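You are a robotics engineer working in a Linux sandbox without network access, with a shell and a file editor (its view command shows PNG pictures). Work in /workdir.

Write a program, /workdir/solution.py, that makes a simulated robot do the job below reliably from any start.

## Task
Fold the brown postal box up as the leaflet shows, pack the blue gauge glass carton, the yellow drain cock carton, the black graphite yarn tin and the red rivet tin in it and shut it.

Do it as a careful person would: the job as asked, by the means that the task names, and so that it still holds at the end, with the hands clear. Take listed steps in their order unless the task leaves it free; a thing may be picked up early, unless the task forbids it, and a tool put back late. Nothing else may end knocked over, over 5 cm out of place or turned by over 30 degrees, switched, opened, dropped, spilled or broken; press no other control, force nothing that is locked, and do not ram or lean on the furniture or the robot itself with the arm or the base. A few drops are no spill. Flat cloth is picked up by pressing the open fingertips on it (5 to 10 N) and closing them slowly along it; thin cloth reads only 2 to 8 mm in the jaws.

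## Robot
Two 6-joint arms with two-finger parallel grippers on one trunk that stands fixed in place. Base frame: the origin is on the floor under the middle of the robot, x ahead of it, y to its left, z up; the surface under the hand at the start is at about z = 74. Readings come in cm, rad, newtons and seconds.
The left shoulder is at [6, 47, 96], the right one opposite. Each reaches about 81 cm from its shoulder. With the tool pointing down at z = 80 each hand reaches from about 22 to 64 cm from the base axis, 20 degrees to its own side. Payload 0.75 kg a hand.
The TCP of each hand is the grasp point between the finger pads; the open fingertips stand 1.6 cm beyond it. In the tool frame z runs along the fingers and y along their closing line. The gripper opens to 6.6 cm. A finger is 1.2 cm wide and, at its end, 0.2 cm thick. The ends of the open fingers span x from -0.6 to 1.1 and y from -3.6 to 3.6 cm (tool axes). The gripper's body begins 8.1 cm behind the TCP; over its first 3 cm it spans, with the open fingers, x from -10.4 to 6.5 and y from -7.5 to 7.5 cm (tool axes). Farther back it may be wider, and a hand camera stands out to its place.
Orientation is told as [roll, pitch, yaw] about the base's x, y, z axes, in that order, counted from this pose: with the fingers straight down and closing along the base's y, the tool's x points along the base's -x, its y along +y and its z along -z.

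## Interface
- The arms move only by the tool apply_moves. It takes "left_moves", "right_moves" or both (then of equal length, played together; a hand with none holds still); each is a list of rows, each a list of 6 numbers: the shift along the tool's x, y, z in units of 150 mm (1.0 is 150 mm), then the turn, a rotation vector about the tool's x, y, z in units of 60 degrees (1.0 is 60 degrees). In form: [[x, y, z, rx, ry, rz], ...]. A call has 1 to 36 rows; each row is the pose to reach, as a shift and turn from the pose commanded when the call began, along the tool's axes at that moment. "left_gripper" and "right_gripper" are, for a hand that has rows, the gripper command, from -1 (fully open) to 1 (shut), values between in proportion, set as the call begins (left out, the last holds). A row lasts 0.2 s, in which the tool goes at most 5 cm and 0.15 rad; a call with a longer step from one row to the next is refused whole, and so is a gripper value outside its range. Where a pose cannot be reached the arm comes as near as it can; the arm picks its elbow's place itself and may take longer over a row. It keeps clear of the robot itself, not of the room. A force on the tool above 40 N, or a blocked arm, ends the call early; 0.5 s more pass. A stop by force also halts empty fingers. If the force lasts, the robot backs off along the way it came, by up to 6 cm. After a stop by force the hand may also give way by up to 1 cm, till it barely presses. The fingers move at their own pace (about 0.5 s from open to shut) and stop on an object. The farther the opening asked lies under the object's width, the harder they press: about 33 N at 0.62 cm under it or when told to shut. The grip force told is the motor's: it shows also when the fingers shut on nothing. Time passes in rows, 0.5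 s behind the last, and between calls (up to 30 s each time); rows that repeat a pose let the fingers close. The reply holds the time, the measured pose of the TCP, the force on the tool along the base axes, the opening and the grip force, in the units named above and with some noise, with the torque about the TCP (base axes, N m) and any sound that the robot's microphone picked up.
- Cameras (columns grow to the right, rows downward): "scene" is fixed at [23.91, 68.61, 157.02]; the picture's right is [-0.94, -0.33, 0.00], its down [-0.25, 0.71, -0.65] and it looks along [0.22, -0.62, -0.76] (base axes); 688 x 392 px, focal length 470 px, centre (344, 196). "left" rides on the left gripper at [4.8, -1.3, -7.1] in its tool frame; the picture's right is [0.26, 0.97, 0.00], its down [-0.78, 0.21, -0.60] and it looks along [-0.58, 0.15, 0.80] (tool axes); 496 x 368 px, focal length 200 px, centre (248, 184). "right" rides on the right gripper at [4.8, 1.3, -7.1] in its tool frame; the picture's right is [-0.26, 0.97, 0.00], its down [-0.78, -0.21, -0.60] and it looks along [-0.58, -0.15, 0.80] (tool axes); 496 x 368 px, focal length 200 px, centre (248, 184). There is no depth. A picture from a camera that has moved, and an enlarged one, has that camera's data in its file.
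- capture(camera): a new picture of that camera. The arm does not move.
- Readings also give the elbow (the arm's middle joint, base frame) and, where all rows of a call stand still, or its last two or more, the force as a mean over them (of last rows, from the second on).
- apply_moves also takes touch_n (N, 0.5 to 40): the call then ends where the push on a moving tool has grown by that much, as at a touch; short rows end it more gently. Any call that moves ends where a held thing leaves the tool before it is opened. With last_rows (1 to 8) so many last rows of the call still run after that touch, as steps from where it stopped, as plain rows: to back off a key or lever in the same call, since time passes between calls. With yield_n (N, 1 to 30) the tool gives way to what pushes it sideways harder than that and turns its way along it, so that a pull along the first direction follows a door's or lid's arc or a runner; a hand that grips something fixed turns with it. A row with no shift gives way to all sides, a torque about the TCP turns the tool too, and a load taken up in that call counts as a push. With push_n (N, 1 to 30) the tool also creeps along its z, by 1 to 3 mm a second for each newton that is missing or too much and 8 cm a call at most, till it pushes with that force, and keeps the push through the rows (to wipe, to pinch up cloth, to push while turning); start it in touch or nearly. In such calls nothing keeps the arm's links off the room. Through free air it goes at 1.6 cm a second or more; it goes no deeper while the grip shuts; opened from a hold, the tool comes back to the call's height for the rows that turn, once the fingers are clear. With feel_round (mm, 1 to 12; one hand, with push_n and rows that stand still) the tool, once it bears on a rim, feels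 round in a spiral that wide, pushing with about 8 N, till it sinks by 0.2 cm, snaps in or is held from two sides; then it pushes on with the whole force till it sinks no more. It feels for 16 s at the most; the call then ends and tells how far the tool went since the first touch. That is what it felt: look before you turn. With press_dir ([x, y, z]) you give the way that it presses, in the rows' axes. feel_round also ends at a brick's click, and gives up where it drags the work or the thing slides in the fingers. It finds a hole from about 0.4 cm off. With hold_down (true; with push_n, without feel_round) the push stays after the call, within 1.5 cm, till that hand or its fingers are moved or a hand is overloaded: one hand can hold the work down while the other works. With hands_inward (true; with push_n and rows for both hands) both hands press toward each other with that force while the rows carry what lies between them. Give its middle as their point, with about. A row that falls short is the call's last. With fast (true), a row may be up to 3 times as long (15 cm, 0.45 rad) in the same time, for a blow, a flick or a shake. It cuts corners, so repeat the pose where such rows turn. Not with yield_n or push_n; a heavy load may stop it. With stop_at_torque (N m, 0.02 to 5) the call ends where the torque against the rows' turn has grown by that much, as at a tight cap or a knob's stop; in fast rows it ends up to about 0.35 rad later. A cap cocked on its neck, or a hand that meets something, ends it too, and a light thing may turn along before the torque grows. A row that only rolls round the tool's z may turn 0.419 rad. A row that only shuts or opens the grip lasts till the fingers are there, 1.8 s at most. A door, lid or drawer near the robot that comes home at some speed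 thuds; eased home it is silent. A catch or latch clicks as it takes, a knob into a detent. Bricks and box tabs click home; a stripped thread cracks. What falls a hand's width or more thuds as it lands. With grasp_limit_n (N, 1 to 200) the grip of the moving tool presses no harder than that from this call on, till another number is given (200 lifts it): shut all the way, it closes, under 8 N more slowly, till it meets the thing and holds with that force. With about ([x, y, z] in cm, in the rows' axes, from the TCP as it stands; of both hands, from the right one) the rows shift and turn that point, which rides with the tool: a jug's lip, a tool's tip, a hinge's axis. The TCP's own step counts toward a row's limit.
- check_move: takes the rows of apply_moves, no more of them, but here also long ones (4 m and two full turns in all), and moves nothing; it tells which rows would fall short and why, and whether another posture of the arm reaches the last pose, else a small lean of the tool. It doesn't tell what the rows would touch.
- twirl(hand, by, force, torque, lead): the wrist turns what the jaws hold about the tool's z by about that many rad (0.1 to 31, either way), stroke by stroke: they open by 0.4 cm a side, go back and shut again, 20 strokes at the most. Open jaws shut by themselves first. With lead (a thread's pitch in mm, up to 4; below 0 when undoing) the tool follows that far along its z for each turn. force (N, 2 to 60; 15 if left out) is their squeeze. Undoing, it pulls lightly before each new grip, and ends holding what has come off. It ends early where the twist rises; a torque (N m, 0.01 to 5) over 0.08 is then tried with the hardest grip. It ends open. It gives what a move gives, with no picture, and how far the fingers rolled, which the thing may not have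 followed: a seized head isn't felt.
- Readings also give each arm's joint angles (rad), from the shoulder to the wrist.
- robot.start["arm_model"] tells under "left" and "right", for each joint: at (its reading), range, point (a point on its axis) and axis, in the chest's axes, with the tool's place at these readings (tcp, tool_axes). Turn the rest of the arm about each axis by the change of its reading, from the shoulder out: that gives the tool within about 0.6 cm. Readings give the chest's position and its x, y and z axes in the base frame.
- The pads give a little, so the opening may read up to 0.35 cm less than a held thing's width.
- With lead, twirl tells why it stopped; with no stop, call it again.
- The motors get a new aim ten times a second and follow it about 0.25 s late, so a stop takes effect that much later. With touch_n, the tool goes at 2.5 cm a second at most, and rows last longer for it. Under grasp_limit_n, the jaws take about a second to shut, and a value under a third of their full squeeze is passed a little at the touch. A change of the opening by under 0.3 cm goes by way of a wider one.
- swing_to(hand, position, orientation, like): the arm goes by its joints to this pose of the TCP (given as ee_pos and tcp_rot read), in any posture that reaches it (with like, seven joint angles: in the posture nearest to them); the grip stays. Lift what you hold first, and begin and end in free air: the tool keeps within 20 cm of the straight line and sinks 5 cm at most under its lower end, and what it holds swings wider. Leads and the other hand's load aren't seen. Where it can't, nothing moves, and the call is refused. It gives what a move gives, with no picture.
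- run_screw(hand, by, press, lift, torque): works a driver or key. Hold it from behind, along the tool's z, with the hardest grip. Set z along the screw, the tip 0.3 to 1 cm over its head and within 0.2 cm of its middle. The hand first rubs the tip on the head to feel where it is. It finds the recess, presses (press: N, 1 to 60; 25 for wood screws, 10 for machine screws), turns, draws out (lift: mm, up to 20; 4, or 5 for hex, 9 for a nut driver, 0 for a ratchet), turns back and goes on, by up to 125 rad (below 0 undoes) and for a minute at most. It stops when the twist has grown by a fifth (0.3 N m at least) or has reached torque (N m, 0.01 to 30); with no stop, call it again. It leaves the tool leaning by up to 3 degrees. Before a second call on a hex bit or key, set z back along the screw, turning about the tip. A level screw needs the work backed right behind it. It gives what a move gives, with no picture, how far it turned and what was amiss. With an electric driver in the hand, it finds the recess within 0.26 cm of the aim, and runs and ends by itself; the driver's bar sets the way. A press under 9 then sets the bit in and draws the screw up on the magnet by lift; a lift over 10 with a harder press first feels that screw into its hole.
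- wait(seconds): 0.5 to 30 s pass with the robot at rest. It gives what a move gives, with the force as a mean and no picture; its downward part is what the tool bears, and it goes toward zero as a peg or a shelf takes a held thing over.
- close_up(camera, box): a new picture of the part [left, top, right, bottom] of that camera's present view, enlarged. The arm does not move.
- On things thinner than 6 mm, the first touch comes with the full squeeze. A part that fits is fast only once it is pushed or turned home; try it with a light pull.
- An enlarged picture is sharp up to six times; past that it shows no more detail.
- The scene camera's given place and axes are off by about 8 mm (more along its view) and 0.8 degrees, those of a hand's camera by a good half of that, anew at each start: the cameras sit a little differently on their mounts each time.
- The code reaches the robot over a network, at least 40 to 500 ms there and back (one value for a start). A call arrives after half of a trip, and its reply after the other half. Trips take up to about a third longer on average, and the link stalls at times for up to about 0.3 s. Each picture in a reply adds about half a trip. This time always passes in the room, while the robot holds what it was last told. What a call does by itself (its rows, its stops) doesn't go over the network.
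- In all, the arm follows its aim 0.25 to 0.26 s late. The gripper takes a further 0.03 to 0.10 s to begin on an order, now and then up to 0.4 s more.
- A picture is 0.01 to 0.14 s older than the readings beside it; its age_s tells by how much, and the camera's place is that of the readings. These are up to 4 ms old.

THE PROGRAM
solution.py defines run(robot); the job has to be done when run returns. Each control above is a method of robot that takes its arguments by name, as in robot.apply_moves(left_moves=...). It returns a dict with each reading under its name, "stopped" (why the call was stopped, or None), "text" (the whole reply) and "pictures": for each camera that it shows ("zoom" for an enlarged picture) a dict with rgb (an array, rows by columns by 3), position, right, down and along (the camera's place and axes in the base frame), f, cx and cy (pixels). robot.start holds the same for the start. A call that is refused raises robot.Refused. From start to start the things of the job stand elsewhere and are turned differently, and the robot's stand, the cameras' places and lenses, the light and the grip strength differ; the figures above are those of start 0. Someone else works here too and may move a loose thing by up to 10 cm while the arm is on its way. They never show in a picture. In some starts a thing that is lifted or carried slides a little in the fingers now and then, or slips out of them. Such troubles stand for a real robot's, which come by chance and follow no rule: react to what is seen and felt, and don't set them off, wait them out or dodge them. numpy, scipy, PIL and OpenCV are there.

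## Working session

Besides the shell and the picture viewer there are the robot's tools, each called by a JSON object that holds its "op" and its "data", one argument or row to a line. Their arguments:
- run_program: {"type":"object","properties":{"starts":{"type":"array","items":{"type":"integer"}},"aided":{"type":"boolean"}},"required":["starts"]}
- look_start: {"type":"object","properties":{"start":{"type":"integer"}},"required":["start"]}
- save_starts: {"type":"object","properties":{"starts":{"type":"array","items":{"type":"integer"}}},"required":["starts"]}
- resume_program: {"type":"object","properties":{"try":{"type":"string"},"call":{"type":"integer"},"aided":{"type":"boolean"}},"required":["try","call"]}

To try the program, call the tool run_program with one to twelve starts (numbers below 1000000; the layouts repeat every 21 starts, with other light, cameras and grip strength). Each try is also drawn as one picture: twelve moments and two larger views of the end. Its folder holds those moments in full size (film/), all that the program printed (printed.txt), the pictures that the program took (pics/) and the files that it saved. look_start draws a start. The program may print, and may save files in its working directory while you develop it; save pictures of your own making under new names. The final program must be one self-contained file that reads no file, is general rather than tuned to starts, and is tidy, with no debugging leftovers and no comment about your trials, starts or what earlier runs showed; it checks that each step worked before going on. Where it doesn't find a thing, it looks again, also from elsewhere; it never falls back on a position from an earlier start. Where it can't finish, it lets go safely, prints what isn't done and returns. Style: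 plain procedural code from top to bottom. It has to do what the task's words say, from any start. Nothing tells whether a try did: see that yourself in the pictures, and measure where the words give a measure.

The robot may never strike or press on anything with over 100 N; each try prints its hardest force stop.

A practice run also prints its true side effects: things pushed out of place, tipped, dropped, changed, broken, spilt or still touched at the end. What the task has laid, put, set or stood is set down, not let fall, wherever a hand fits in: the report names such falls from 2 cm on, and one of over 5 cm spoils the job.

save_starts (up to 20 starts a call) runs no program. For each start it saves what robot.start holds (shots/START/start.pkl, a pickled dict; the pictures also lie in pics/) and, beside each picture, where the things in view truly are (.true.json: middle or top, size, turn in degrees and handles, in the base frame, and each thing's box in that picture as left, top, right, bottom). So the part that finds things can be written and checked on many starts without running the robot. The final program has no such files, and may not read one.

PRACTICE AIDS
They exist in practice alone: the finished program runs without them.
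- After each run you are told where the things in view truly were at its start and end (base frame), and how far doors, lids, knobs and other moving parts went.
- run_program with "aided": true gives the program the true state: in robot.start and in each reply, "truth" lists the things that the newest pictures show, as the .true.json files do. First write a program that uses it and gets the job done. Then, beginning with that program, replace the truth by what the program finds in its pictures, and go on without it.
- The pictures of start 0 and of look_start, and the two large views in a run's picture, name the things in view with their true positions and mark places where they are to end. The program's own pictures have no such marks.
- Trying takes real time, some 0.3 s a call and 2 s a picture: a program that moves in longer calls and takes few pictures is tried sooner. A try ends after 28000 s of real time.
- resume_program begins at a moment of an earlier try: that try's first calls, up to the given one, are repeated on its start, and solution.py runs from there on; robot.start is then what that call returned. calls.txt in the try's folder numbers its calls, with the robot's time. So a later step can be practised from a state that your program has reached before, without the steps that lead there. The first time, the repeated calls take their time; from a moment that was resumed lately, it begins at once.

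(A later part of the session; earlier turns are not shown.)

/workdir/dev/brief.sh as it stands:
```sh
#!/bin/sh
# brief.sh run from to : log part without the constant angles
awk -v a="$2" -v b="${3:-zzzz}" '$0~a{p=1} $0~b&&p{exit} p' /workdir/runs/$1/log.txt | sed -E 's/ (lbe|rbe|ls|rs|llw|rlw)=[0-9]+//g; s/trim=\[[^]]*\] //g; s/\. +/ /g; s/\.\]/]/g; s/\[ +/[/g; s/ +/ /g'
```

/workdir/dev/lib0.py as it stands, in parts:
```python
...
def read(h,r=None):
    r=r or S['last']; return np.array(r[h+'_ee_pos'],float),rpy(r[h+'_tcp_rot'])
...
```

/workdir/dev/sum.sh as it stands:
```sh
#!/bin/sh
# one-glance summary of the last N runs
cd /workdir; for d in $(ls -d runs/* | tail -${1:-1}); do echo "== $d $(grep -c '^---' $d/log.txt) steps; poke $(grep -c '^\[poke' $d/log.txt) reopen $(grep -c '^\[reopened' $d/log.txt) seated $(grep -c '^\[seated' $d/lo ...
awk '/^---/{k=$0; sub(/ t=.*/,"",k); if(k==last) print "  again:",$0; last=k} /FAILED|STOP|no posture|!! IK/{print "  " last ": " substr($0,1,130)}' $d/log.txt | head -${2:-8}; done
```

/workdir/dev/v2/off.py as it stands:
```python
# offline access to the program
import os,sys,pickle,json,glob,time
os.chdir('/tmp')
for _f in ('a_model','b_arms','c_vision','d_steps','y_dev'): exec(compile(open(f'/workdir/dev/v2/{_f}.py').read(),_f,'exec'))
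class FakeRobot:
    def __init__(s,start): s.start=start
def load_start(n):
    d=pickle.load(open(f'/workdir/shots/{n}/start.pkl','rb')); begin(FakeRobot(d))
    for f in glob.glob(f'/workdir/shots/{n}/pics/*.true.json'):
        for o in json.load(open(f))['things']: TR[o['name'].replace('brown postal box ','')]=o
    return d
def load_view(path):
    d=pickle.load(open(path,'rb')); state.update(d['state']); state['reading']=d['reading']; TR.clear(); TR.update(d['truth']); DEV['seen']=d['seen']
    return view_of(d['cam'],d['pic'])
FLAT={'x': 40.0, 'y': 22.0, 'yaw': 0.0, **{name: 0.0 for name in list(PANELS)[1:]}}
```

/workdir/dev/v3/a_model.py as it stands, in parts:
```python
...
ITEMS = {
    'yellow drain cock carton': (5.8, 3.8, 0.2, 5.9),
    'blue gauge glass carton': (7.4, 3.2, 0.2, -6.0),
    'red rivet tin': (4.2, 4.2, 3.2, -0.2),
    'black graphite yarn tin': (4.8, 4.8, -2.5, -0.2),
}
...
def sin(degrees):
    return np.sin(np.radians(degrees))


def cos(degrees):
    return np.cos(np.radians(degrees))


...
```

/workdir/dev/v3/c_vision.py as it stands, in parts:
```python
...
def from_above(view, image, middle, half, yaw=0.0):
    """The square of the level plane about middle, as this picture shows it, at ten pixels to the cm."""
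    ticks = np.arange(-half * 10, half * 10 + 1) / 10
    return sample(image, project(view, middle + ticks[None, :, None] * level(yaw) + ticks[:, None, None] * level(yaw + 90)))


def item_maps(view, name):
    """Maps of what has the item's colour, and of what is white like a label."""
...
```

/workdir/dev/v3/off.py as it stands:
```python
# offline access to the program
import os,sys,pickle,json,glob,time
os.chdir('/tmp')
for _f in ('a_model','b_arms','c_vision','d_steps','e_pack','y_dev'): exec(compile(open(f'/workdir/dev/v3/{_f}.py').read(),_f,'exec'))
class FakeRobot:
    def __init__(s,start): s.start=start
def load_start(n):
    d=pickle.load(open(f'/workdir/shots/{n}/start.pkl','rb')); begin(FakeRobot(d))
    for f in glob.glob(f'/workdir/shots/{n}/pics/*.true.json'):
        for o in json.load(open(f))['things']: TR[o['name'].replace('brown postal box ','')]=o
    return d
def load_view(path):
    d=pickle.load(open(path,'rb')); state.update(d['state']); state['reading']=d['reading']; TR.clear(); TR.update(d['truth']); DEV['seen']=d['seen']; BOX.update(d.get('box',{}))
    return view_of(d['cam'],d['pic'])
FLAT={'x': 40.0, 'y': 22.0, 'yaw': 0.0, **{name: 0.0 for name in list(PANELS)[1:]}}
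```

{"op": "run_program", "data": {
  "starts": [4,21,22,27,9,33],
  "aided": true
}}

```text
start 4: the program ran to its end; ended at 433 s after 272 calls; force stops 0; side effects: none; picture: runs/093_start4/film.png
truly, at the start (base frame, cm): brown postal box middle [35.3, 18.3, 74.1], turned -125.0 degrees; blue gauge glass carton middle [42.8, -12.4, 76.0], turned -88.0 degrees; brown postal box inside top [35.5, 18.2, 74.3], turned -125.0 degrees; yellow drain cock carton middle [31.1, -12.4, 76.0], turned -88.0 degrees; black graphite yarn tin middle [43.1, -21.6, 75.9], turned -88.0 degrees; red rivet tin middle [31.4, -21.6, 75.9], turned -88.0 degrees; brown postal box right side middle [28.2, 8.0, 74.1], turned to 0.0 degrees (shut 90.0, open 0.0); brown postal box back wall middle [43.6, 12.6, 74.1], turned to -0.0 degrees (shut 90.0, open 0.0); brown postal box front wall middle [27.0, 24.0, 74.1], turned to -0.0 degrees (shut 90.0, open 0.0); brown postal box right back ear middle [36.4, 2.3, 74.1], turned to 0.0 degrees (shut 90.0, open 0.0); brown postal box right front ear middle [19.8, 13.8, 74.1], turned to -0.0 degrees (shut 90.0, open 0.0); brown postal box wall top middle [24.8, 25.6, 74.1], turned to -0.0 degrees (shut 90.0, open 0.0); order board middle [36.7, -16.4, 74.5], turned -88.0 degrees; brown postal box inner wall middle [22.6, 27.1, 74.1], turned to -0.0 degrees (shut 90.0, open 0.0); brown postal box left side middle [42.5, 28.6, 74.1], turned to 0.0 degrees (shut 90.0, open 0.0); brown postal box lid middle [51.5, 7.1, 74.1], turned to 0.0 degrees (shut 90.0, open 0.0)
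truly, at the end (base frame, cm): brown postal box middle [35.7, 18.2, 74.2], turned -125.0 degrees; blue gauge glass carton middle [42.8, -12.4, 76.0], turned -88.0 degrees; brown postal box inside top [35.8, 18.1, 74.3], turned -125.0 degrees; yellow drain cock carton middle [31.1, -12.4, 76.0], turned -88.0 degrees; black graphite yarn tin middle [43.1, -21.6, 75.9], turned -88.0 degrees; red rivet tin middle [31.4, -21.6, 75.9], turned -88.0 degrees; order board middle [36.7, -16.4, 74.5], turned -88.0 degrees; brown postal box inner wall middle [23.0, 27.1, 74.2], turned to -0.0 degrees (shut 90.0, open 0.0); brown postal box wall top middle [25.2, 25.5, 74.2], turned to -0.0 degrees (shut 90.0, open 0.0); brown postal box front wall middle [27.4, 24.0, 74.2], turned to 0.1 degrees (shut 90.0, open 0.0); brown postal box left front ear middle [34.4, 34.4, 74.2], turned to 0.1 degrees (shut 90.0, open 0.0); brown postal box right front ear middle [20.1, 13.8, 74.2], turned to 0.5 degrees (shut 90.0, open 0.0); brown postal box right lid wing middle [45.5, -2.6, 74.2], turned to 0.0 degrees (shut 90.0, open 0.0); brown postal box left side middle [42.9, 28.5, 74.2], turned to -0.0 degrees (shut 90.0, open 0.0); brown postal box right back ear middle [36.8, 2.2, 74.2], turned to 0.8 degrees (shut 90.0, open 0.0); brown postal box right side middle [28.5, 7.9, 74.2], turned to -0.0 degrees (shut 90.0, open 0.0)
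truly, parts that move: brown postal box right side turns from 90 (shut) to 0 (open) degrees: 0 at the start, -0.1 to 0 on the way, -0 at the end; brown postal box back wall turns from 90 (shut) to 0 (open) degrees: -0 at the start, -0 to -0 on the way, 0 at the end; brown postal box front wall turns from 90 (shut) to 0 (open) degrees: -0 at the start, -0 to 0.1 on the way, 0.1 at the end; brown postal box right back ear turns from 90 (shut) to 0 (open) degrees: 0 at the start, 0 to 0.8 on the way, 0.8 at the end; brown postal box right front ear turns from 90 (shut) to 0 (open) degrees: -0 at the start, -0 to 0.5 on the way, 0.5 at the end; brown postal box wall top turns from 90 (shut) to 0 (open) degrees: -0 at the start, -0 to -0 on the way, -0 at the end; brown postal box inner wall turns from 90 (shut) to 0 (open) degrees: -0 at the start, -0 to -0 on the way, -0 at the end; brown postal box left side turns from 90 (shut) to 0 (open) degrees: 0 at the start, 0 to 0 on the way, -0 at the end
Trying again to lift the left side: the left side has not come up
Trying again to lift the left side: the left side has not come up
Trying again to lift the left side: the left side has not come up
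Trying again to lift the left side: the left side has not come up
Stopped: could not lift the left side. Not done: fold the box, pack the four things, shut the box.

start 21: the program ran to its end; ended at 825 s after 460 calls; force stops 0; side effects: none; picture: runs/093_start21/film.png
truly, at the start (base frame, cm): brown postal box middle [35.6, 17.4, 74.1], turned -91.0 degrees; blue gauge glass carton middle [42.8, -9.0, 76.0], turned -85.0 degrees; brown postal box inside top [35.7, 17.4, 74.3], turned -91.0 degrees; yellow drain cock carton middle [31.1, -9.6, 76.0], turned -85.0 degrees; black graphite yarn tin middle [43.6, -18.1, 75.9], turned -85.0 degrees; red rivet tin middle [31.9, -18.7, 75.9], turned -85.0 degrees; brown postal box right side middle [35.4, 4.9, 74.1], turned to 0.0 degrees (shut 90.0, open 0.0); brown postal box front wall middle [25.5, 17.5, 74.1], turned to -0.0 degrees (shut 90.0, open 0.0); brown postal box right front ear middle [25.2, 5.0, 74.1], turned to -0.0 degrees (shut 90.0, open 0.0); brown postal box wall top middle [22.7, 17.6, 74.1], turned to -0.0 degrees (shut 90.0, open 0.0); brown postal box back wall middle [45.6, 17.4, 74.1], turned to -0.0 degrees (shut 90.0, open 0.0); brown postal box right back ear middle [45.5, 4.8, 74.1], turned to 0.0 degrees (shut 90.0, open 0.0); brown postal box inner wall middle [20.0, 17.6, 74.1], turned to -0.0 degrees (shut 90.0, open 0.0); brown postal box left side middle [35.7, 30.0, 74.1], turned to 0.0 degrees (shut 90.0, open 0.0); brown postal box left front ear middle [25.4, 30.1, 74.1], turned to -0.0 degrees (shut 90.0, open 0.0); order board middle [36.9, -13.3, 74.5], turned -85.0 degrees
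truly, at the end (base frame, cm): brown postal box middle [38.5, 14.9, 74.1], turned -5.0 degrees; order board middle [36.9, -13.3, 74.5], turned -85.0 degrees; brown postal box left back ear middle [31.7, 22.9, 76.6], turned to 89.4 degrees (shut 90.0, open 0.0); brown postal box left lid wing middle [28.8, 16.2, 77.1], turned to 87.7 degrees (shut 90.0, open 0.0); brown postal box left side middle [28.4, 15.8, 76.6], turned to 89.3 degrees (shut 90.0, open 0.0); brown postal box lid middle [38.6, 15.6, 78.9], turned to 93.1 degrees (shut 90.0, open 0.0); brown postal box back wall middle [39.2, 22.6, 76.6], turned to 87.4 degrees (shut 90.0, open 0.0); brown postal box left front ear middle [30.6, 8.2, 76.6], turned to 89.6 degrees (shut 90.0, open 0.0); brown postal box wall top middle [37.9, 7.6, 79.0], turned to 90.0 degrees (shut 90.0, open 0.0); brown postal box lid flap middle [37.9, 8.4, 76.9], turned to 86.6 degrees (shut 90.0, open 0.0); red club t-shirt middle [49.9, -58.9, 74.2], its own corners (two of the hem, then the upper outer ends) [[26.3, -80.2, 74.2], [21.9, -44.0, 74.3], [59.2, -30.1, 74.3], [65.8, -84.6, 74.3]], the middle of its top edge [72.1, -56.2, 74.2], 100% lying open; brown postal box inner wall middle [37.9, 7.9, 76.6], turned to 89.2 degrees (shut 90.0, open 0.0); brown postal box front wall middle [37.8, 7.2, 76.6], turned to 89.4 degrees (shut 90.0, open 0.0); brown postal box right lid wing middle [48.3, 14.5, 77.1], turned to 87.7 degrees (shut 90.0, open 0.0); brown postal box right side middle [48.6, 14.0, 76.6], turned to 89.3 degrees (shut 90.0, open 0.0)
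truly, parts that move: brown postal box right side turns from 90 (shut) to 0 (open) degrees: 0 at the start, -0.1 to 141.5 on the way, 89.3 at the end; brown postal box front wall turns from 90 (shut) to 0 (open) degrees: -0 at the start, -0 to 91.3 on the way, 89.4 at the end; brown postal box right front ear turns from 90 (shut) to 0 (open) degrees: -0 at the start, -9.2 to 155.4 on the way, 89.6 at the end; brown postal box wall top turns from 90 (shut) to 0 (open) degrees: -0 at the start, -0 to 97.2 on the way, 90 at the end; brown postal box back wall turns from 90 (shut) to 0 (open) degrees: -0 at the start, -1.8 to 90.6 on the way, 87.4 at the end; brown postal box right back ear turns from 90 (shut) to 0 (open) degrees: 0 at the start, -9.2 to 155.8 on the way, 89.4 at the end; brown postal box inner wall turns from 90 (shut) to 0 (open) degrees: -0 at the start, -0 to 110.4 on the way, 89.2 at the end; brown postal box left side turns from 90 (shut) to 0 (open) degrees: 0 at the start, 0 to 141.2 on the way, 89.3 at the end

start 22: the program ran to its end; ended at 944 s after 478 calls; force stops 0; side effects: none; picture: runs/093_start22/film.png
truly, at the start (base frame, cm): brown postal box middle [38.4, 24.9, 74.1], turned -64.0 degrees; blue gauge glass carton middle [39.8, -4.6, 76.0], turned -73.0 degrees; brown postal box inside top [38.6, 25.0, 74.3], turned -64.0 degrees; yellow drain cock carton middle [28.5, -7.7, 76.0], turned -73.0 degrees; black graphite yarn tin middle [42.5, -13.4, 75.9], turned -73.0 degrees; red rivet tin middle [31.2, -16.5, 75.9], turned -73.0 degrees; order board middle [35.0, -10.1, 74.5], turned -73.0 degrees; brown postal box front wall middle [29.4, 20.4, 74.1], turned to -0.0 degrees (shut 90.0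, open 0.0); brown postal box wall top middle [26.9, 19.2, 74.1], turned to -0.0 degrees (shut 90.0, open 0.0); brown postal box right side middle [44.0, 13.6, 74.1], turned to 0.0 degrees (shut 90.0, open 0.0); brown postal box right front ear middle [34.8, 9.1, 74.1], turned to -0.0 degrees (shut 90.0, open 0.0); brown postal box inner wall middle [24.5, 18.0, 74.1], turned to -0.0 degrees (shut 90.0, open 0.0); brown postal box back wall middle [47.4, 29.4, 74.1], turned to -0.0 degrees (shut 90.0, open 0.0); brown postal box left side middle [32.8, 36.2, 74.1], turned to 0.0 degrees (shut 90.0, open 0.0); brown postal box right back ear middle [53.0, 18.1, 74.1], turned to 0.0 degrees (shut 90.0, open 0.0); brown postal box left front ear middle [23.7, 31.6, 74.1], turned to -0.0 degrees (shut 90.0, open 0.0)
truly, at the end (base frame, cm): brown postal box middle [38.4, 15.4, 74.1], turned -2.0 degrees; blue gauge glass carton middle [44.3, 16.0, 75.3], turned -89.0 degrees; brown postal box inside top [38.4, 15.6, 74.3], turned -2.0 degrees; yellow drain cock carton middle [32.7, 16.1, 75.3], turned -90.0 degrees; black graphite yarn tin middle [28.5, -7.8, 75.9], turned -2.0 degrees; red rivet tin middle [38.8, 18.7, 75.2], turned -35.0 degrees; brown postal box left lid wing middle [29.2, 32.9, 82.1], turned to 87.0 degrees (shut 90.0, open 0.0); brown postal box lid flap middle [39.3, 39.3, 85.9], turned to 62.7 degrees (shut 90.0, open 0.0); brown postal box lid middle [39.1, 33.3, 80.3], turned to -0.9 degrees (shut 90.0, open 0.0); brown postal box left back ear middle [31.2, 22.9, 76.6], turned to 90.9 degrees (shut 90.0, open 0.0); brown postal box left side middle [28.3, 15.7, 76.6], turned to 89.3 degrees (shut 90.0, open 0.0); brown postal box back wall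 middle [38.8, 25.1, 75.4], turned to 31.6 degrees (shut 90.0, open 0.0); brown postal box right lid wing middle [48.8, 32.3, 82.1], turned to 86.5 degrees (shut 90.0, open 0.0); order board middle [35.0, -10.1, 74.5], turned -73.0 degrees; brown postal box wall top middle [38.2, 8.0, 78.9], turned to 91.6 degrees (shut 90.0, open 0.0); brown postal box right back ear middle [46.2, 22.4, 76.6], turned to 90.7 degrees (shut 90.0, open 0.0)
truly, parts that move: brown postal box front wall turns from 90 (shut) to 0 (open) degrees: -0 at the start, -0 to 91.3 on the way, 89.4 at the end; brown postal box wall top turns from 90 (shut) to 0 (open) degrees: -0 at the start, -0 to 98.1 on the way, 91.6 at the end; brown postal box right side turns from 90 (shut) to 0 (open) degrees: 0 at the start, -0.1 to 140.8 on the way, 89.3 at the end; brown postal box right front ear turns from 90 (shut) to 0 (open) degrees: -0 at the start, -8.2 to 157.2 on the way, 89.7 at the end; brown postal box inner wall turns from 90 (shut) to 0 (open) degrees: -0 at the start, -0 to 108.8 on the way, 87.5 at the end; brown postal box back wall turns from 90 (shut) to 0 (open) degrees: -0 at the start, -1.7 to 90.6 on the way, 31.6 at the end; brown postal box left side turns from 90 (shut) to 0 (open) degrees: 0 at the start, -0.1 to 141 on the way, 89.3 at the end; brown postal box right back ear turns from 90 (shut) to 0 (open) degrees: 0 at the start, -8.3 to 156.5 on the way, 90.7 at the end
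Stopped: could not pack the black graphite yarn tin. Not done: pack the four things, shut the box.

start 27: the program ran to its end; ended at 869 s after 477 calls; force stops 0; side effects: none; picture: runs/093_start27/film.png
truly, at the start (base frame, cm): brown postal box middle [42.1, 17.0, 74.1], turned -56.0 degrees; blue gauge glass carton middle [43.9, -10.7, 76.0], turned -88.0 degrees; brown postal box inside top [42.2, 17.1, 74.3], turned -56.0 degrees; yellow drain cock carton middle [32.2, -10.8, 76.0], turned -88.0 degrees; black graphite yarn tin middle [44.3, -19.9, 75.9], turned -88.0 degrees; red rivet tin middle [32.6, -20.0, 75.9], turned -88.0 degrees; order board middle [37.9, -14.8, 74.5], turned -88.0 degrees; brown postal box front wall middle [33.7, 11.3, 74.1], turned to -0.0 degrees (shut 90.0, open 0.0); brown postal box wall top middle [31.5, 9.7, 74.1], turned to -0.0 degrees (shut 90.0, open 0.0); brown postal box inner wall middle [29.3, 8.2, 74.1], turned to -0.0 degrees (shut 90.0, open 0.0); brown postal box right front ear middle [40.7, 0.8, 74.1], turned to -0.0 degrees (shut 90.0, open 0.0); brown postal box left front ear middle [26.5, 21.5, 74.1], turned to -0.0 degrees (shut 90.0, open 0.0); brown postal box right side middle [49.2, 6.6, 74.1], turned to 0.0 degrees (shut 90.0, open 0.0); brown postal box left side middle [35.0, 27.3, 74.1], turned to 0.0 degrees (shut 90.0, open 0.0); brown postal box back wall middle [50.4, 22.7, 74.1], turned to -0.0 degrees (shut 90.0, open 0.0); brown postal box right back ear middle [57.4, 12.3, 74.1], turned to 0.0 degrees (shut 90.0, open 0.0)
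truly, at the end (base frame, cm): brown postal box middle [38.5, 15.4, 74.1], turned -2.0 degrees; brown postal box inside top [38.5, 15.5, 74.3], turned -2.0 degrees; order board middle [37.9, -14.8, 74.5], turned -88.0 degrees; brown postal box left back ear middle [31.3, 22.9, 76.6], turned to 91.2 degrees (shut 90.0, open 0.0); brown postal box left lid wing middle [28.7, 16.1, 77.0], turned to 87.7 degrees (shut 90.0, open 0.0); brown postal box left side middle [28.3, 15.8, 76.6], turned to 89.3 degrees (shut 90.0, open 0.0); brown postal box back wall middle [38.7, 23.1, 76.6], turned to 87.8 degrees (shut 90.0, open 0.0); brown postal box lid middle [38.5, 16.1, 78.8], turned to 93.2 degrees (shut 90.0, open 0.0); brown postal box wall top middle [38.2, 8.0, 78.9], turned to 91.0 degrees (shut 90.0, open 0.0); brown postal box lid flap middle [38.2, 8.8, 76.7], turned to 86.6 degrees (shut 90.0, open 0.0); brown postal box inner wall middle [38.2, 8.4, 76.6], turned to 88.2 degrees (shut 90.0, open 0.0); brown postal box front wall middle [38.2, 7.7, 76.6], turned to 89.4 degrees (shut 90.0, open 0.0); brown postal box right lid wing middle [48.2, 15.4, 77.0], turned to 87.7 degrees (shut 90.0, open 0.0); brown postal box right side middle [48.6, 15.0, 76.6], turned to 89.3 degrees (shut 90.0, open 0.0)
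truly, parts that move: brown postal box front wall turns from 90 (shut) to 0 (open) degrees: -0 at the start, -0 to 91.3 on the way, 89.4 at the end; brown postal box wall top turns from 90 (shut) to 0 (open) degrees: -0 at the start, -0 to 97.4 on the way, 91 at the end; brown postal box inner wall turns from 90 (shut) to 0 (open) degrees: -0 at the start, -0 to 111.3 on the way, 88.2 at the end; brown postal box right front ear turns from 90 (shut) to 0 (open) degrees: -0 at the start, -8.4 to 155.8 on the way, 89.6 at the end; brown postal box left front ear turns from 90 (shut) to 0 (open) degrees: -0 at the start, -8.7 to 156.8 on the way, 89.6 at the end; brown postal box right side turns from 90 (shut) to 0 (open) degrees: 0 at the start, -0.1 to 141 on the way, 89.3 at the end; brown postal box left side turns from 90 (shut) to 0 (open) degrees: 0 at the start, 0 to 141.2 on the way, 89.3 at the end; brown postal box back wall turns from 90 (shut) to 0 (open) degrees: -0 at the start, -1.9 to 90.6 on the way, 87.8 at the end

start 9: the program ran to its end; ended at 959 s after 443 calls; force stops 0; side effects: none; picture: runs/093_start9/film.png
truly, at the start (base frame, cm): brown postal box middle [38.3, 23.7, 74.1], turned -73.0 degrees; blue gauge glass carton middle [43.7, -5.0, 76.0], turned -100.0 degrees; brown postal box inside top [38.5, 23.7, 74.3], turned -73.0 degrees; yellow drain cock carton middle [32.3, -2.7, 76.0], turned -100.0 degrees; black graphite yarn tin middle [42.2, -14.1, 75.9], turned -100.0 degrees; red rivet tin middle [30.7, -11.7, 75.9], turned -100.0 degrees; brown postal box back wall middle [48.0, 26.7, 74.1], turned to -0.0 degrees (shut 90.0, open 0.0); brown postal box left back ear middle [44.2, 38.6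, 74.1], turned to 0.0 degrees (shut 90.0, open 0.0); brown postal box lid middle [57.1, 29.5, 74.1], turned to 0.0 degrees (shut 90.0, open 0.0); order board middle [37.0, -7.7, 74.5], turned -100.0 degrees; brown postal box left side middle [34.6, 35.7, 74.1], turned to 0.0 degrees (shut 90.0, open 0.0); brown postal box left lid wing middle [53.9, 40.6, 74.1], turned to 0.0 degrees (shut 90.0, open 0.0); brown postal box right back ear middle [51.6, 14.7, 74.1], turned to 0.0 degrees (shut 90.0, open 0.0); brown postal box right side middle [42.1, 11.7, 74.1], turned to 0.0 degrees (shut 90.0, open 0.0); brown postal box right lid wing middle [60.8, 18.6, 74.1], turned to 0.0 degrees (shut 90.0, open 0.0); brown postal box front wall middle [28.7, 20.7, 74.1], turned to -0.0 degrees (shut 90.0, open 0.0)
truly, at the end (base frame, cm): brown postal box middle [39.6, 15.3, 74.1], turned -3.0 degrees; order board middle [37.0, -7.7, 74.5], turned -100.0 degrees; brown postal box left lid wing middle [29.9, 16.1, 77.2], turned to 87.8 degrees (shut 90.0, open 0.0); brown postal box left side middle [29.5, 15.8, 76.6], turned to 89.8 degrees (shut 90.0, open 0.0); brown postal box lid middle [39.6, 16.0, 79.1], turned to 91.8 degrees (shut 90.0, open 0.0); brown postal box back wall middle [40.0, 23.1, 76.6], turned to 87.3 degrees (shut 90.0, open 0.0); brown postal box wall top middle [39.3, 8.0, 78.9], turned to 90.8 degrees (shut 90.0, open 0.0); brown postal box lid flap middle [39.3, 8.8, 77.2], turned to 87.7 degrees (shut 90.0, open 0.0); red club t-shirt middle [49.9, -58.9, 74.2], its own corners (two of the hem, then the upper outer ends) [[26.4, -80.1, 74.2], [21.9, -43.9, 74.3], [59.2, -30.1, 74.3], [65.8, -84.6, 74.3]], the middle of its top edge [72.1,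 -56.1, 74.2], 100% lying open; brown postal box inner wall middle [39.3, 8.3, 76.6], turned to 88.4 degrees (shut 90.0, open 0.0); brown postal box front wall middle [39.2, 7.6, 76.6], turned to 89.4 degrees (shut 90.0, open 0.0); brown postal box right lid wing middle [49.4, 15.2, 77.2], turned to 87.7 degrees (shut 90.0, open 0.0); brown postal box right side middle [49.8, 14.8, 76.6], turned to 89.2 degrees (shut 90.0, open 0.0)
truly, parts that move: brown postal box back wall turns from 90 (shut) to 0 (open) degrees: -0 at the start, -1.9 to 90.6 on the way, 87.3 at the end; brown postal box left back ear turns from 90 (shut) to 0 (open) degrees: 0 at the start, -8.3 to 157.9 on the way, 89.4 at the end; brown postal box lid turns from 90 (shut) to 0 (open) degrees: 0 at the start, -8 to 91.8 on the way, 91.8 at the end; brown postal box left side turns from 90 (shut) to 0 (open) degrees: 0 at the start, 0 to 140.8 on the way, 89.8 at the end; brown postal box left lid wing turns from 90 (shut) to 0 (open) degrees: 0 at the start, -0.3 to 149.5 on the way, 87.8 at the end; brown postal box right back ear turns from 90 (shut) to 0 (open) degrees: 0 at the start, -8.1 to 154.1 on the way, 89.4 at the end; brown postal box right side turns from 90 (shut) to 0 (open) degrees: 0 at the start, -0.1 to 140.8 on the way, 89.2 at the end; brown postal box right lid wing turns from 90 (shut) to 0 (open) degrees: 0 at the start, 0 to 148.1 on the way, 87.7 at the end

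start 33: the program ran to its end; ended at 825 s after 452 calls; force stops 0; side effects: none; picture: runs/093_start33/film.png
truly, at the start (base frame, cm): brown postal box middle [40.5, 23.8, 74.1], turned -66.0 degrees; blue gauge glass carton middle [45.4, -2.4, 76.0], turned -86.0 degrees; brown postal box inside top [40.7, 23.8, 74.3], turned -66.0 degrees; yellow drain cock carton middle [33.7, -2.8, 76.0], turned -86.0 degrees; black graphite yarn tin middle [46.1, -11.6, 75.9], turned -86.0 degrees; red rivet tin middle [34.4, -12.0, 75.9], turned -86.0 degrees; brown postal box back wall middle [49.7, 27.8, 74.1], turned to -0.0 degrees (shut 90.0, open 0.0); brown postal box left back ear middle [44.6, 39.3, 74.1], turned to 0.0 degrees (shut 90.0, open 0.0); brown postal box lid middle [58.5, 31.7, 74.1], turned to -0.0 degrees (shut 90.0, open 0.0); brown postal box left lid wing middle [54.1, 42.3, 74.1], turned to 0.0 degrees (shut 90.0, open 0.0); brown postal box left side middle [35.4, 35.3, 74.1], turned to 0.0 degrees (shut 90.0, open 0.0); brown postal box right back ear middle [54.7, 16.3, 74.1], turned to 0.0 degrees (shut 90.0, open 0.0); brown postal box lid flap middle [66.8, 35.3, 74.1], turned to 0.0 degrees (shut 90.0, open 0.0); brown postal box right lid wing middle [63.4, 21.2, 74.1], turned to 0.0 degrees (shut 90.0, open 0.0); brown postal box front wall middle [31.3, 19.7, 74.1], turned to -0.0 degrees (shut 90.0, open 0.0); brown postal box right side middle [45.6, 12.3, 74.1], turned to 0.0 degrees (shut 90.0, open 0.0)
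truly, at the end (base frame, cm): brown postal box middle [38.4, 15.6, 74.1], turned -2.0 degrees; brown postal box left back ear middle [31.2, 23.2, 76.6], turned to 89.4 degrees (shut 90.0, open 0.0); order board middle [39.5, -6.7, 74.5], turned -86.0 degrees; brown postal box left lid wing middle [28.6, 16.4, 77.1], turned to 87.7 degrees (shut 90.0, open 0.0); brown postal box left side middle [28.2, 16.0, 76.6], turned to 89.2 degrees (shut 90.0, open 0.0); brown postal box lid middle [38.4, 16.3, 78.9], turned to 92.9 degrees (shut 90.0, open 0.0); brown postal box back wall middle [38.7, 23.4, 76.6], turned to 87.4 degrees (shut 90.0, open 0.0); brown postal box wall top middle [38.1, 8.2, 78.9], turned to 90.7 degrees (shut 90.0, open 0.0); red club t-shirt middle [54.9, -53.9, 74.2], its own corners (two of the hem, then the upper outer ends) [[31.4, -75.1, 74.2], [26.9, -38.9, 74.3], [64.2, -25.1, 74.3], [70.8, -79.6, 74.3]], the middle of its top edge [77.1, -51.1, 74.2], 100% lying open; brown postal box lid flap middle [38.1, 9.1, 76.9], turned to 86.7 degrees (shut 90.0, open 0.0); brown postal box inner wall middle [38.1, 8.6, 76.6], turned to 88.4 degrees (shut 90.0, open 0.0); brown postal box front wall middle [38.0, 7.9, 76.6], turned to 89.4 degrees (shut 90.0, open 0.0); brown postal box right lid wing middle [48.1, 15.6, 77.1], turned to 87.7 degrees (shut 90.0, open 0.0); brown postal box right side middle [48.5, 15.2, 76.6], turned to 89.2 degrees (shut 90.0, open 0.0)
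truly, parts that move: brown postal box back wall turns from 90 (shut) to 0 (open) degrees: -0 at the start, -1.6 to 90.6 on the way, 87.4 at the end; brown postal box left back ear turns from 90 (shut) to 0 (open) degrees: 0 at the start, -8.2 to 157.5 on the way, 89.4 at the end; brown postal box lid turns from 90 (shut) to 0 (open) degrees: -0 at the start, -8.3 to 92.9 on the way, 92.9 at the end; brown postal box left lid wing turns from 90 (shut) to 0 (open) degrees: 0 at the start, -0.2 to 148.3 on the way, 87.7 at the end; brown postal box left side turns from 90 (shut) to 0 (open) degrees: 0 at the start, -0.1 to 140.8 on the way, 89.2 at the end; brown postal box right back ear turns from 90 (shut) to 0 (open) degrees: 0 at the start, -7.2 to 155.1 on the way, 89.4 at the end; brown postal box lid flap turns from 90 (shut) to 0 (open) degrees: 0 at the start, -32.7 to 118.4 on the way, 86.7 at the end; brown postal box right lid wing turns from 90 (shut) to 0 (open) degrees: 0 at the start, 0 to 147.8 on the way, 87.7 at the end
```

```bash
cd /workdir; sh dev/sum.sh 6
```

```text
== runs/093_start21 20 steps; poke 1 reopen 1 seated 3 end 824.8 real=732
  --- fold the left back ear:   !! no posture left [46.94 44.41 88.54]
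  --- fold the left back ear:   !! IK left [48.87 43.6  79.01] [-0.01  0.53  0.    1.78  0.28  0.82  3.02]
  --- fold the left back ear:   !! IK left [48.87 43.6  79.01] [-0.01  0.53  0.    1.78  0.28  0.82  3.02]
== runs/093_start22 19 steps; poke 1 reopen 0 seated 2 end 944.0 real=845
== runs/093_start27 20 steps; poke 1 reopen 1 seated 2 end 868.7 real=756
== runs/093_start33 20 steps; poke 1 reopen 1 seated 1 end 824.9 real=758
== runs/093_start4 4 steps; poke 12 reopen 0 seated 0 end 433.3 real=391
  --- lift the left side: FAILED the left side has not come up
  again: --- lift the left side t=152.8
  --- lift the left side: FAILED the left side has not come up
  again: --- lift the left side t=245.7
  --- lift the left side: FAILED the left side has not come up
  again: --- lift the left side t=338.0
  --- lift the left side: FAILED the left side has not come up
== runs/093_start9 20 steps; poke 1 reopen 0 seated 2 end 958.9 real=827
  --- fold the left back ear:   !! no posture left [46.3  44.23 88.49]
  --- fold the left back ear:   !! IK left [47.44 44.15 85.13] [-0.02  0.54  0.    1.77  0.29  0.85  2.96]
```

```bash
cd /workdir; head -24 runs/093_start4/log.txt | cut -c1-140; sh dev/brief.sh 093_start22 "^--- black" | sed -E 's/ (fw|wt|iw|bw|tf|lfe|rfe)=[0-9]+//g' | cut -c1-130 | head -24; grep -h "item#" runs/093_start*/log.txt | awk '{print $2,$3,$4}' | sort | awk '{k=$1" "$2; a[k]=a[k]" "$3} END{for(k in a) print k,a[k]}' | sort | cut -c1-200
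```

```text
calibrated 34.9 18.2 -34.8  [156, 114, 112, 113, 102, 109, 121, 109, 125, 152, 151, 132, 92, 135, 116, 156]
--- lift the left side t=57.0
  prising 0 25
[hold] #52 t=67.7 box=[35.9, 19.0, 74.1] -36  | r off=[-0.1  0.5  0.2] F=[-1. -2. 18.] w=0.02
   seen#18 35.5 19.0 -35.7 246/1 err=-0.5,-0.1,0.1 ls=0/0
  touch 0.34
  touch 0.42
  touch 0.38
[poke v=13.46 z=0.75] #63 t=84.1 box=[36.0, 19.1, 74.1] -36  | l off=[-0.4 -0.9  0.3] F=[10.  1. -9.] w=6.59
[lifted] #64 t=88.5 box=[36.0, 19.1, 74.1] -36  | l off=[-0.1  0.  -0.1] F=[10.  1. -8.] w=6.59
   seen#20 35.5 19.0 -35.7 249/1 err=-0.5,-0.1,0.1 ls=0/-0
  touch 0.35
  touch 0.45
  touch 0.40
[poke v=13.44 z=0.80] #76 t=108.3 box=[36.0, 19.1, 74.1] -36  | l off=[-0.3 -1.   0.3] F=[10.  1. -9.] w=6.58
[lifted] #77 t=112.7 box=[36.0, 19.1, 74.1] -36  | l off=[-0.1  0.1 -0.1] F=[10.  0. -8.] w=6.58
   seen#22 35.5 19.1 -35.7 249/2 err=-0.5,-0.1,0.1 ls=0/-0
  touch 0.37
  touch 0.47
  touch 0.49
[poke v=13.55 z=0.75] #89 t=132.5 box=[36.0, 19.2, 74.1] -36  | l off=[-0.3 -0.9  0.2] F=[10.  1. -9.] w=6.61
[lifted] #90 t=136.9 box=[36.0, 19.2, 74.1] -36  | l off=[-0.  -0.   0.1] F=[10.  0. -9.] w=6.61
   seen#24 35.6 19.1 -35.7 250/2 err=-0.4,-0.1,0.1 ls=0/-0
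FAILED the left side has not come up
--- black graphite yarn tin t=825.4
 item#84 black right 0.51 [42.6 -13.2 75 ] 90 err=[0.1 0.2 0.1] -17
 item#85 black right 0.69 [42.7 -13.2 75 ] 90 err=[0.2 0.2 0.1] -17
[picked black graphite yarn tin] #405 t=843.0 box=[38.4, 15.4, 74.1] 88 | r off=[-0.1 -0.1 -0.2] F=[-3 -3 4] w=4.54
[put black graphite yarn tin] #408 t=849.8 box=[38.4, 15.4, 74.1] 88 | r off=[-0.1 0.1 0.3] F=[1 2 4] w=4.54
 item#86 black right 0.14 [28.8 -7.7 75 ] 90 err=[0.3 0.1 0.1] -88
 item#87 black scene 0.29 [29.9 -10.7 75 ] 90 err=[1.4 -2.9 0.1] -88
 seen#89 38.2 15.7 89.2 161/3 err=-0.2,0.3,1.0/32
 item#90 black left 0.24 [28.4 -7.6 75 ] 90 err=[-0.1 0.2 0.1] -88
 item#91 black scene 0.30 [29.7 -11 75 ] 90 err=[1.2 -3.2 0.1] -88
 seen#93 38.2 15.7 89.2 161/3 err=-0.2,0.3,1.1/32
 item#94 black left 0.21 [28.4 -7.6 75 ] 90 err=[-0.1 0.2 0.1] -88
 item#95 black scene 0.33 [29.6 -11.1 75 ] 90 err=[1.1 -3.3 0.1] -88
 seen#97 38.2 15.7 89.2 161/3 err=-0.2,0.3,1.0/32
 item#98 black left 0.20 [28.4 -7.6 75 ] 90 err=[-0.1 0.2 0.1] -88
 item#99 black scene 0.32 [29.6 -11.2 75 ] 90 err=[1.1 -3.4 0.1] -88
 seen#101 38.2 15.7 89.2 165/3 err=-0.2,0.3,1.0/32
 item#102 black left 0.16 [28.4 -7.6 75 ] 90 err=[-0.1 0.2 0.1] -88
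 item#103 black scene 0.31 [29.5 -11.3 75 ] 90 err=[1 -3.5 0.1] -88
 seen#105 38.2 15.7 89.1 162/2 err=-0.2,0.3,1.0/32
 item#106 black left 0.15 [28.4 -7.6 75 ] 90 err=[-0.1 0.2 0.1] -88
 item#107 black scene 0.32 [29.5 -11.3 75 ] 90 err=[1 -3.5 0.1] -88
 seen#109 38.2 15.7 89.2 163/4 err=-0.2,0.3,1.1/32
 item#110 black left 0.18 [28.4 -7.6 75 ] 90 err=[-0.1 0.2 0.1] -88
black left  0.15 0.16 0.18 0.20 0.20 0.21 0.24 0.50 0.56 0.58 0.59 0.60 0.64 0.65 0.68 0.72 0.75 0.78 0.84
black right  0.14 0.51 0.55 0.63 0.63 0.63 0.64 0.69 0.70 0.71 0.72 0.79 0.80 0.80 0.86
black scene  0.29 0.30 0.30 0.31 0.32 0.32 0.33 0.40 0.65 0.69 0.74 0.86
blue left  0.37 0.42 0.60 0.62 0.63 0.66 0.68 0.69 0.69 0.71 0.73 0.73 0.76 0.78 0.79 0.79 0.82
blue right  0.07 0.41 0.44 0.48 0.50 0.52 0.52 0.60 0.61 0.63 0.77
blue scene  0.38 0.53 0.55 0.60 0.65 0.73
red left  0.27 0.51 0.68 0.77 0.78 0.79 0.80 0.80 0.81 0.81 0.82 0.83 0.83 0.85 0.86
red right  0.22 0.23 0.34 0.37 0.42 0.59 0.77 0.82 0.83 0.84 0.85 0.86 0.87 0.88
red scene  0.00 0.00 0.29 0.62 0.68 0.69 0.86
yellow left  0.50 0.52 0.56 0.66 0.68 0.72 0.73 0.73 0.74 0.75 0.77 0.79 0.81 0.87 0.89
yellow right  0.42 0.60 0.66 0.72
yellow scene  0.00 0.53 0.57 0.64 0.69
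```

```bash
cd /workdir; cat > /tmp/it.py <<'E'
exec(open('/workdir/dev/v3/off.py').read())
rows=[]
for spec in sys.argv[1:]:
    run,n,key=spec.split(':'); name=[k for k in ITEMS if k.startswith(key)][0]
    v=load_view(f'/workdir/runs/{run}/v{int(n):02d}.pkl'); c=np.array(TR[name]['centre'])+[0,0,0.9]
    col,wh=item_maps(v,name)
    rgb=np.dstack([from_above(v,np.float32(v['rgb'][...,k]),c,7) for k in (2,1,0)])
    m=np.dstack([from_above(v,np.float32(a),c,7)*255 for a in (wh,col*0,col)])
    rows.append(np.vstack([rgb,m])); print(spec,'bench',np.average(v['rgb'].reshape(-1,3),axis=0,weights=v['bench'].ravel()+1e-4).round(),'ring',np.median([rgb[int(70+20*np.sin(a)),int(70+20*np.cos(a))][::-1] for a in np.arange(0,6.2,.2)],axis=0),'mid',rgb[70,70][::-1])
cv2.imwrite('/tmp/m.png',cv2.resize(np.uint8(np.hstack(rows)),None,fx=1.6,fy=1.6))
E
grep "item#" runs/093_start9/log.txt | awk '$4<0.45' | cut -c1-80;  python3 /tmp/it.py 093_start22:84:black 093_start22:86:black 093_start22:87:black 093_start22:90:black 093_start22:106:black
```

```text
   item#68 red left 0.27 [ 29.5 -11.5  75. ] 90 err=[-1.2  0.2  0.1] 10
093_start22:84:black bench [ 89. 106.  88.] ring [39.79 37.   42.44] mid [167.61 164.38 168.41]
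093_start22:86:black bench [ 91. 107.  88.] ring [102.9   94.74 110.9 ] mid [187.6  174.79 194.35]
093_start22:87:black bench [79. 96. 83.] ring [40.96 38.95 45.91] mid [38.91 37.47 44.07]
093_start22:90:black bench [66. 80. 67.] ring [27.78 26.69 32.74] mid [183.54 175.25 186.59]
093_start22:106:black bench [66. 80. 67.] ring [26.95 25.58 32.55] mid [183.   175.66 187.  ]
```

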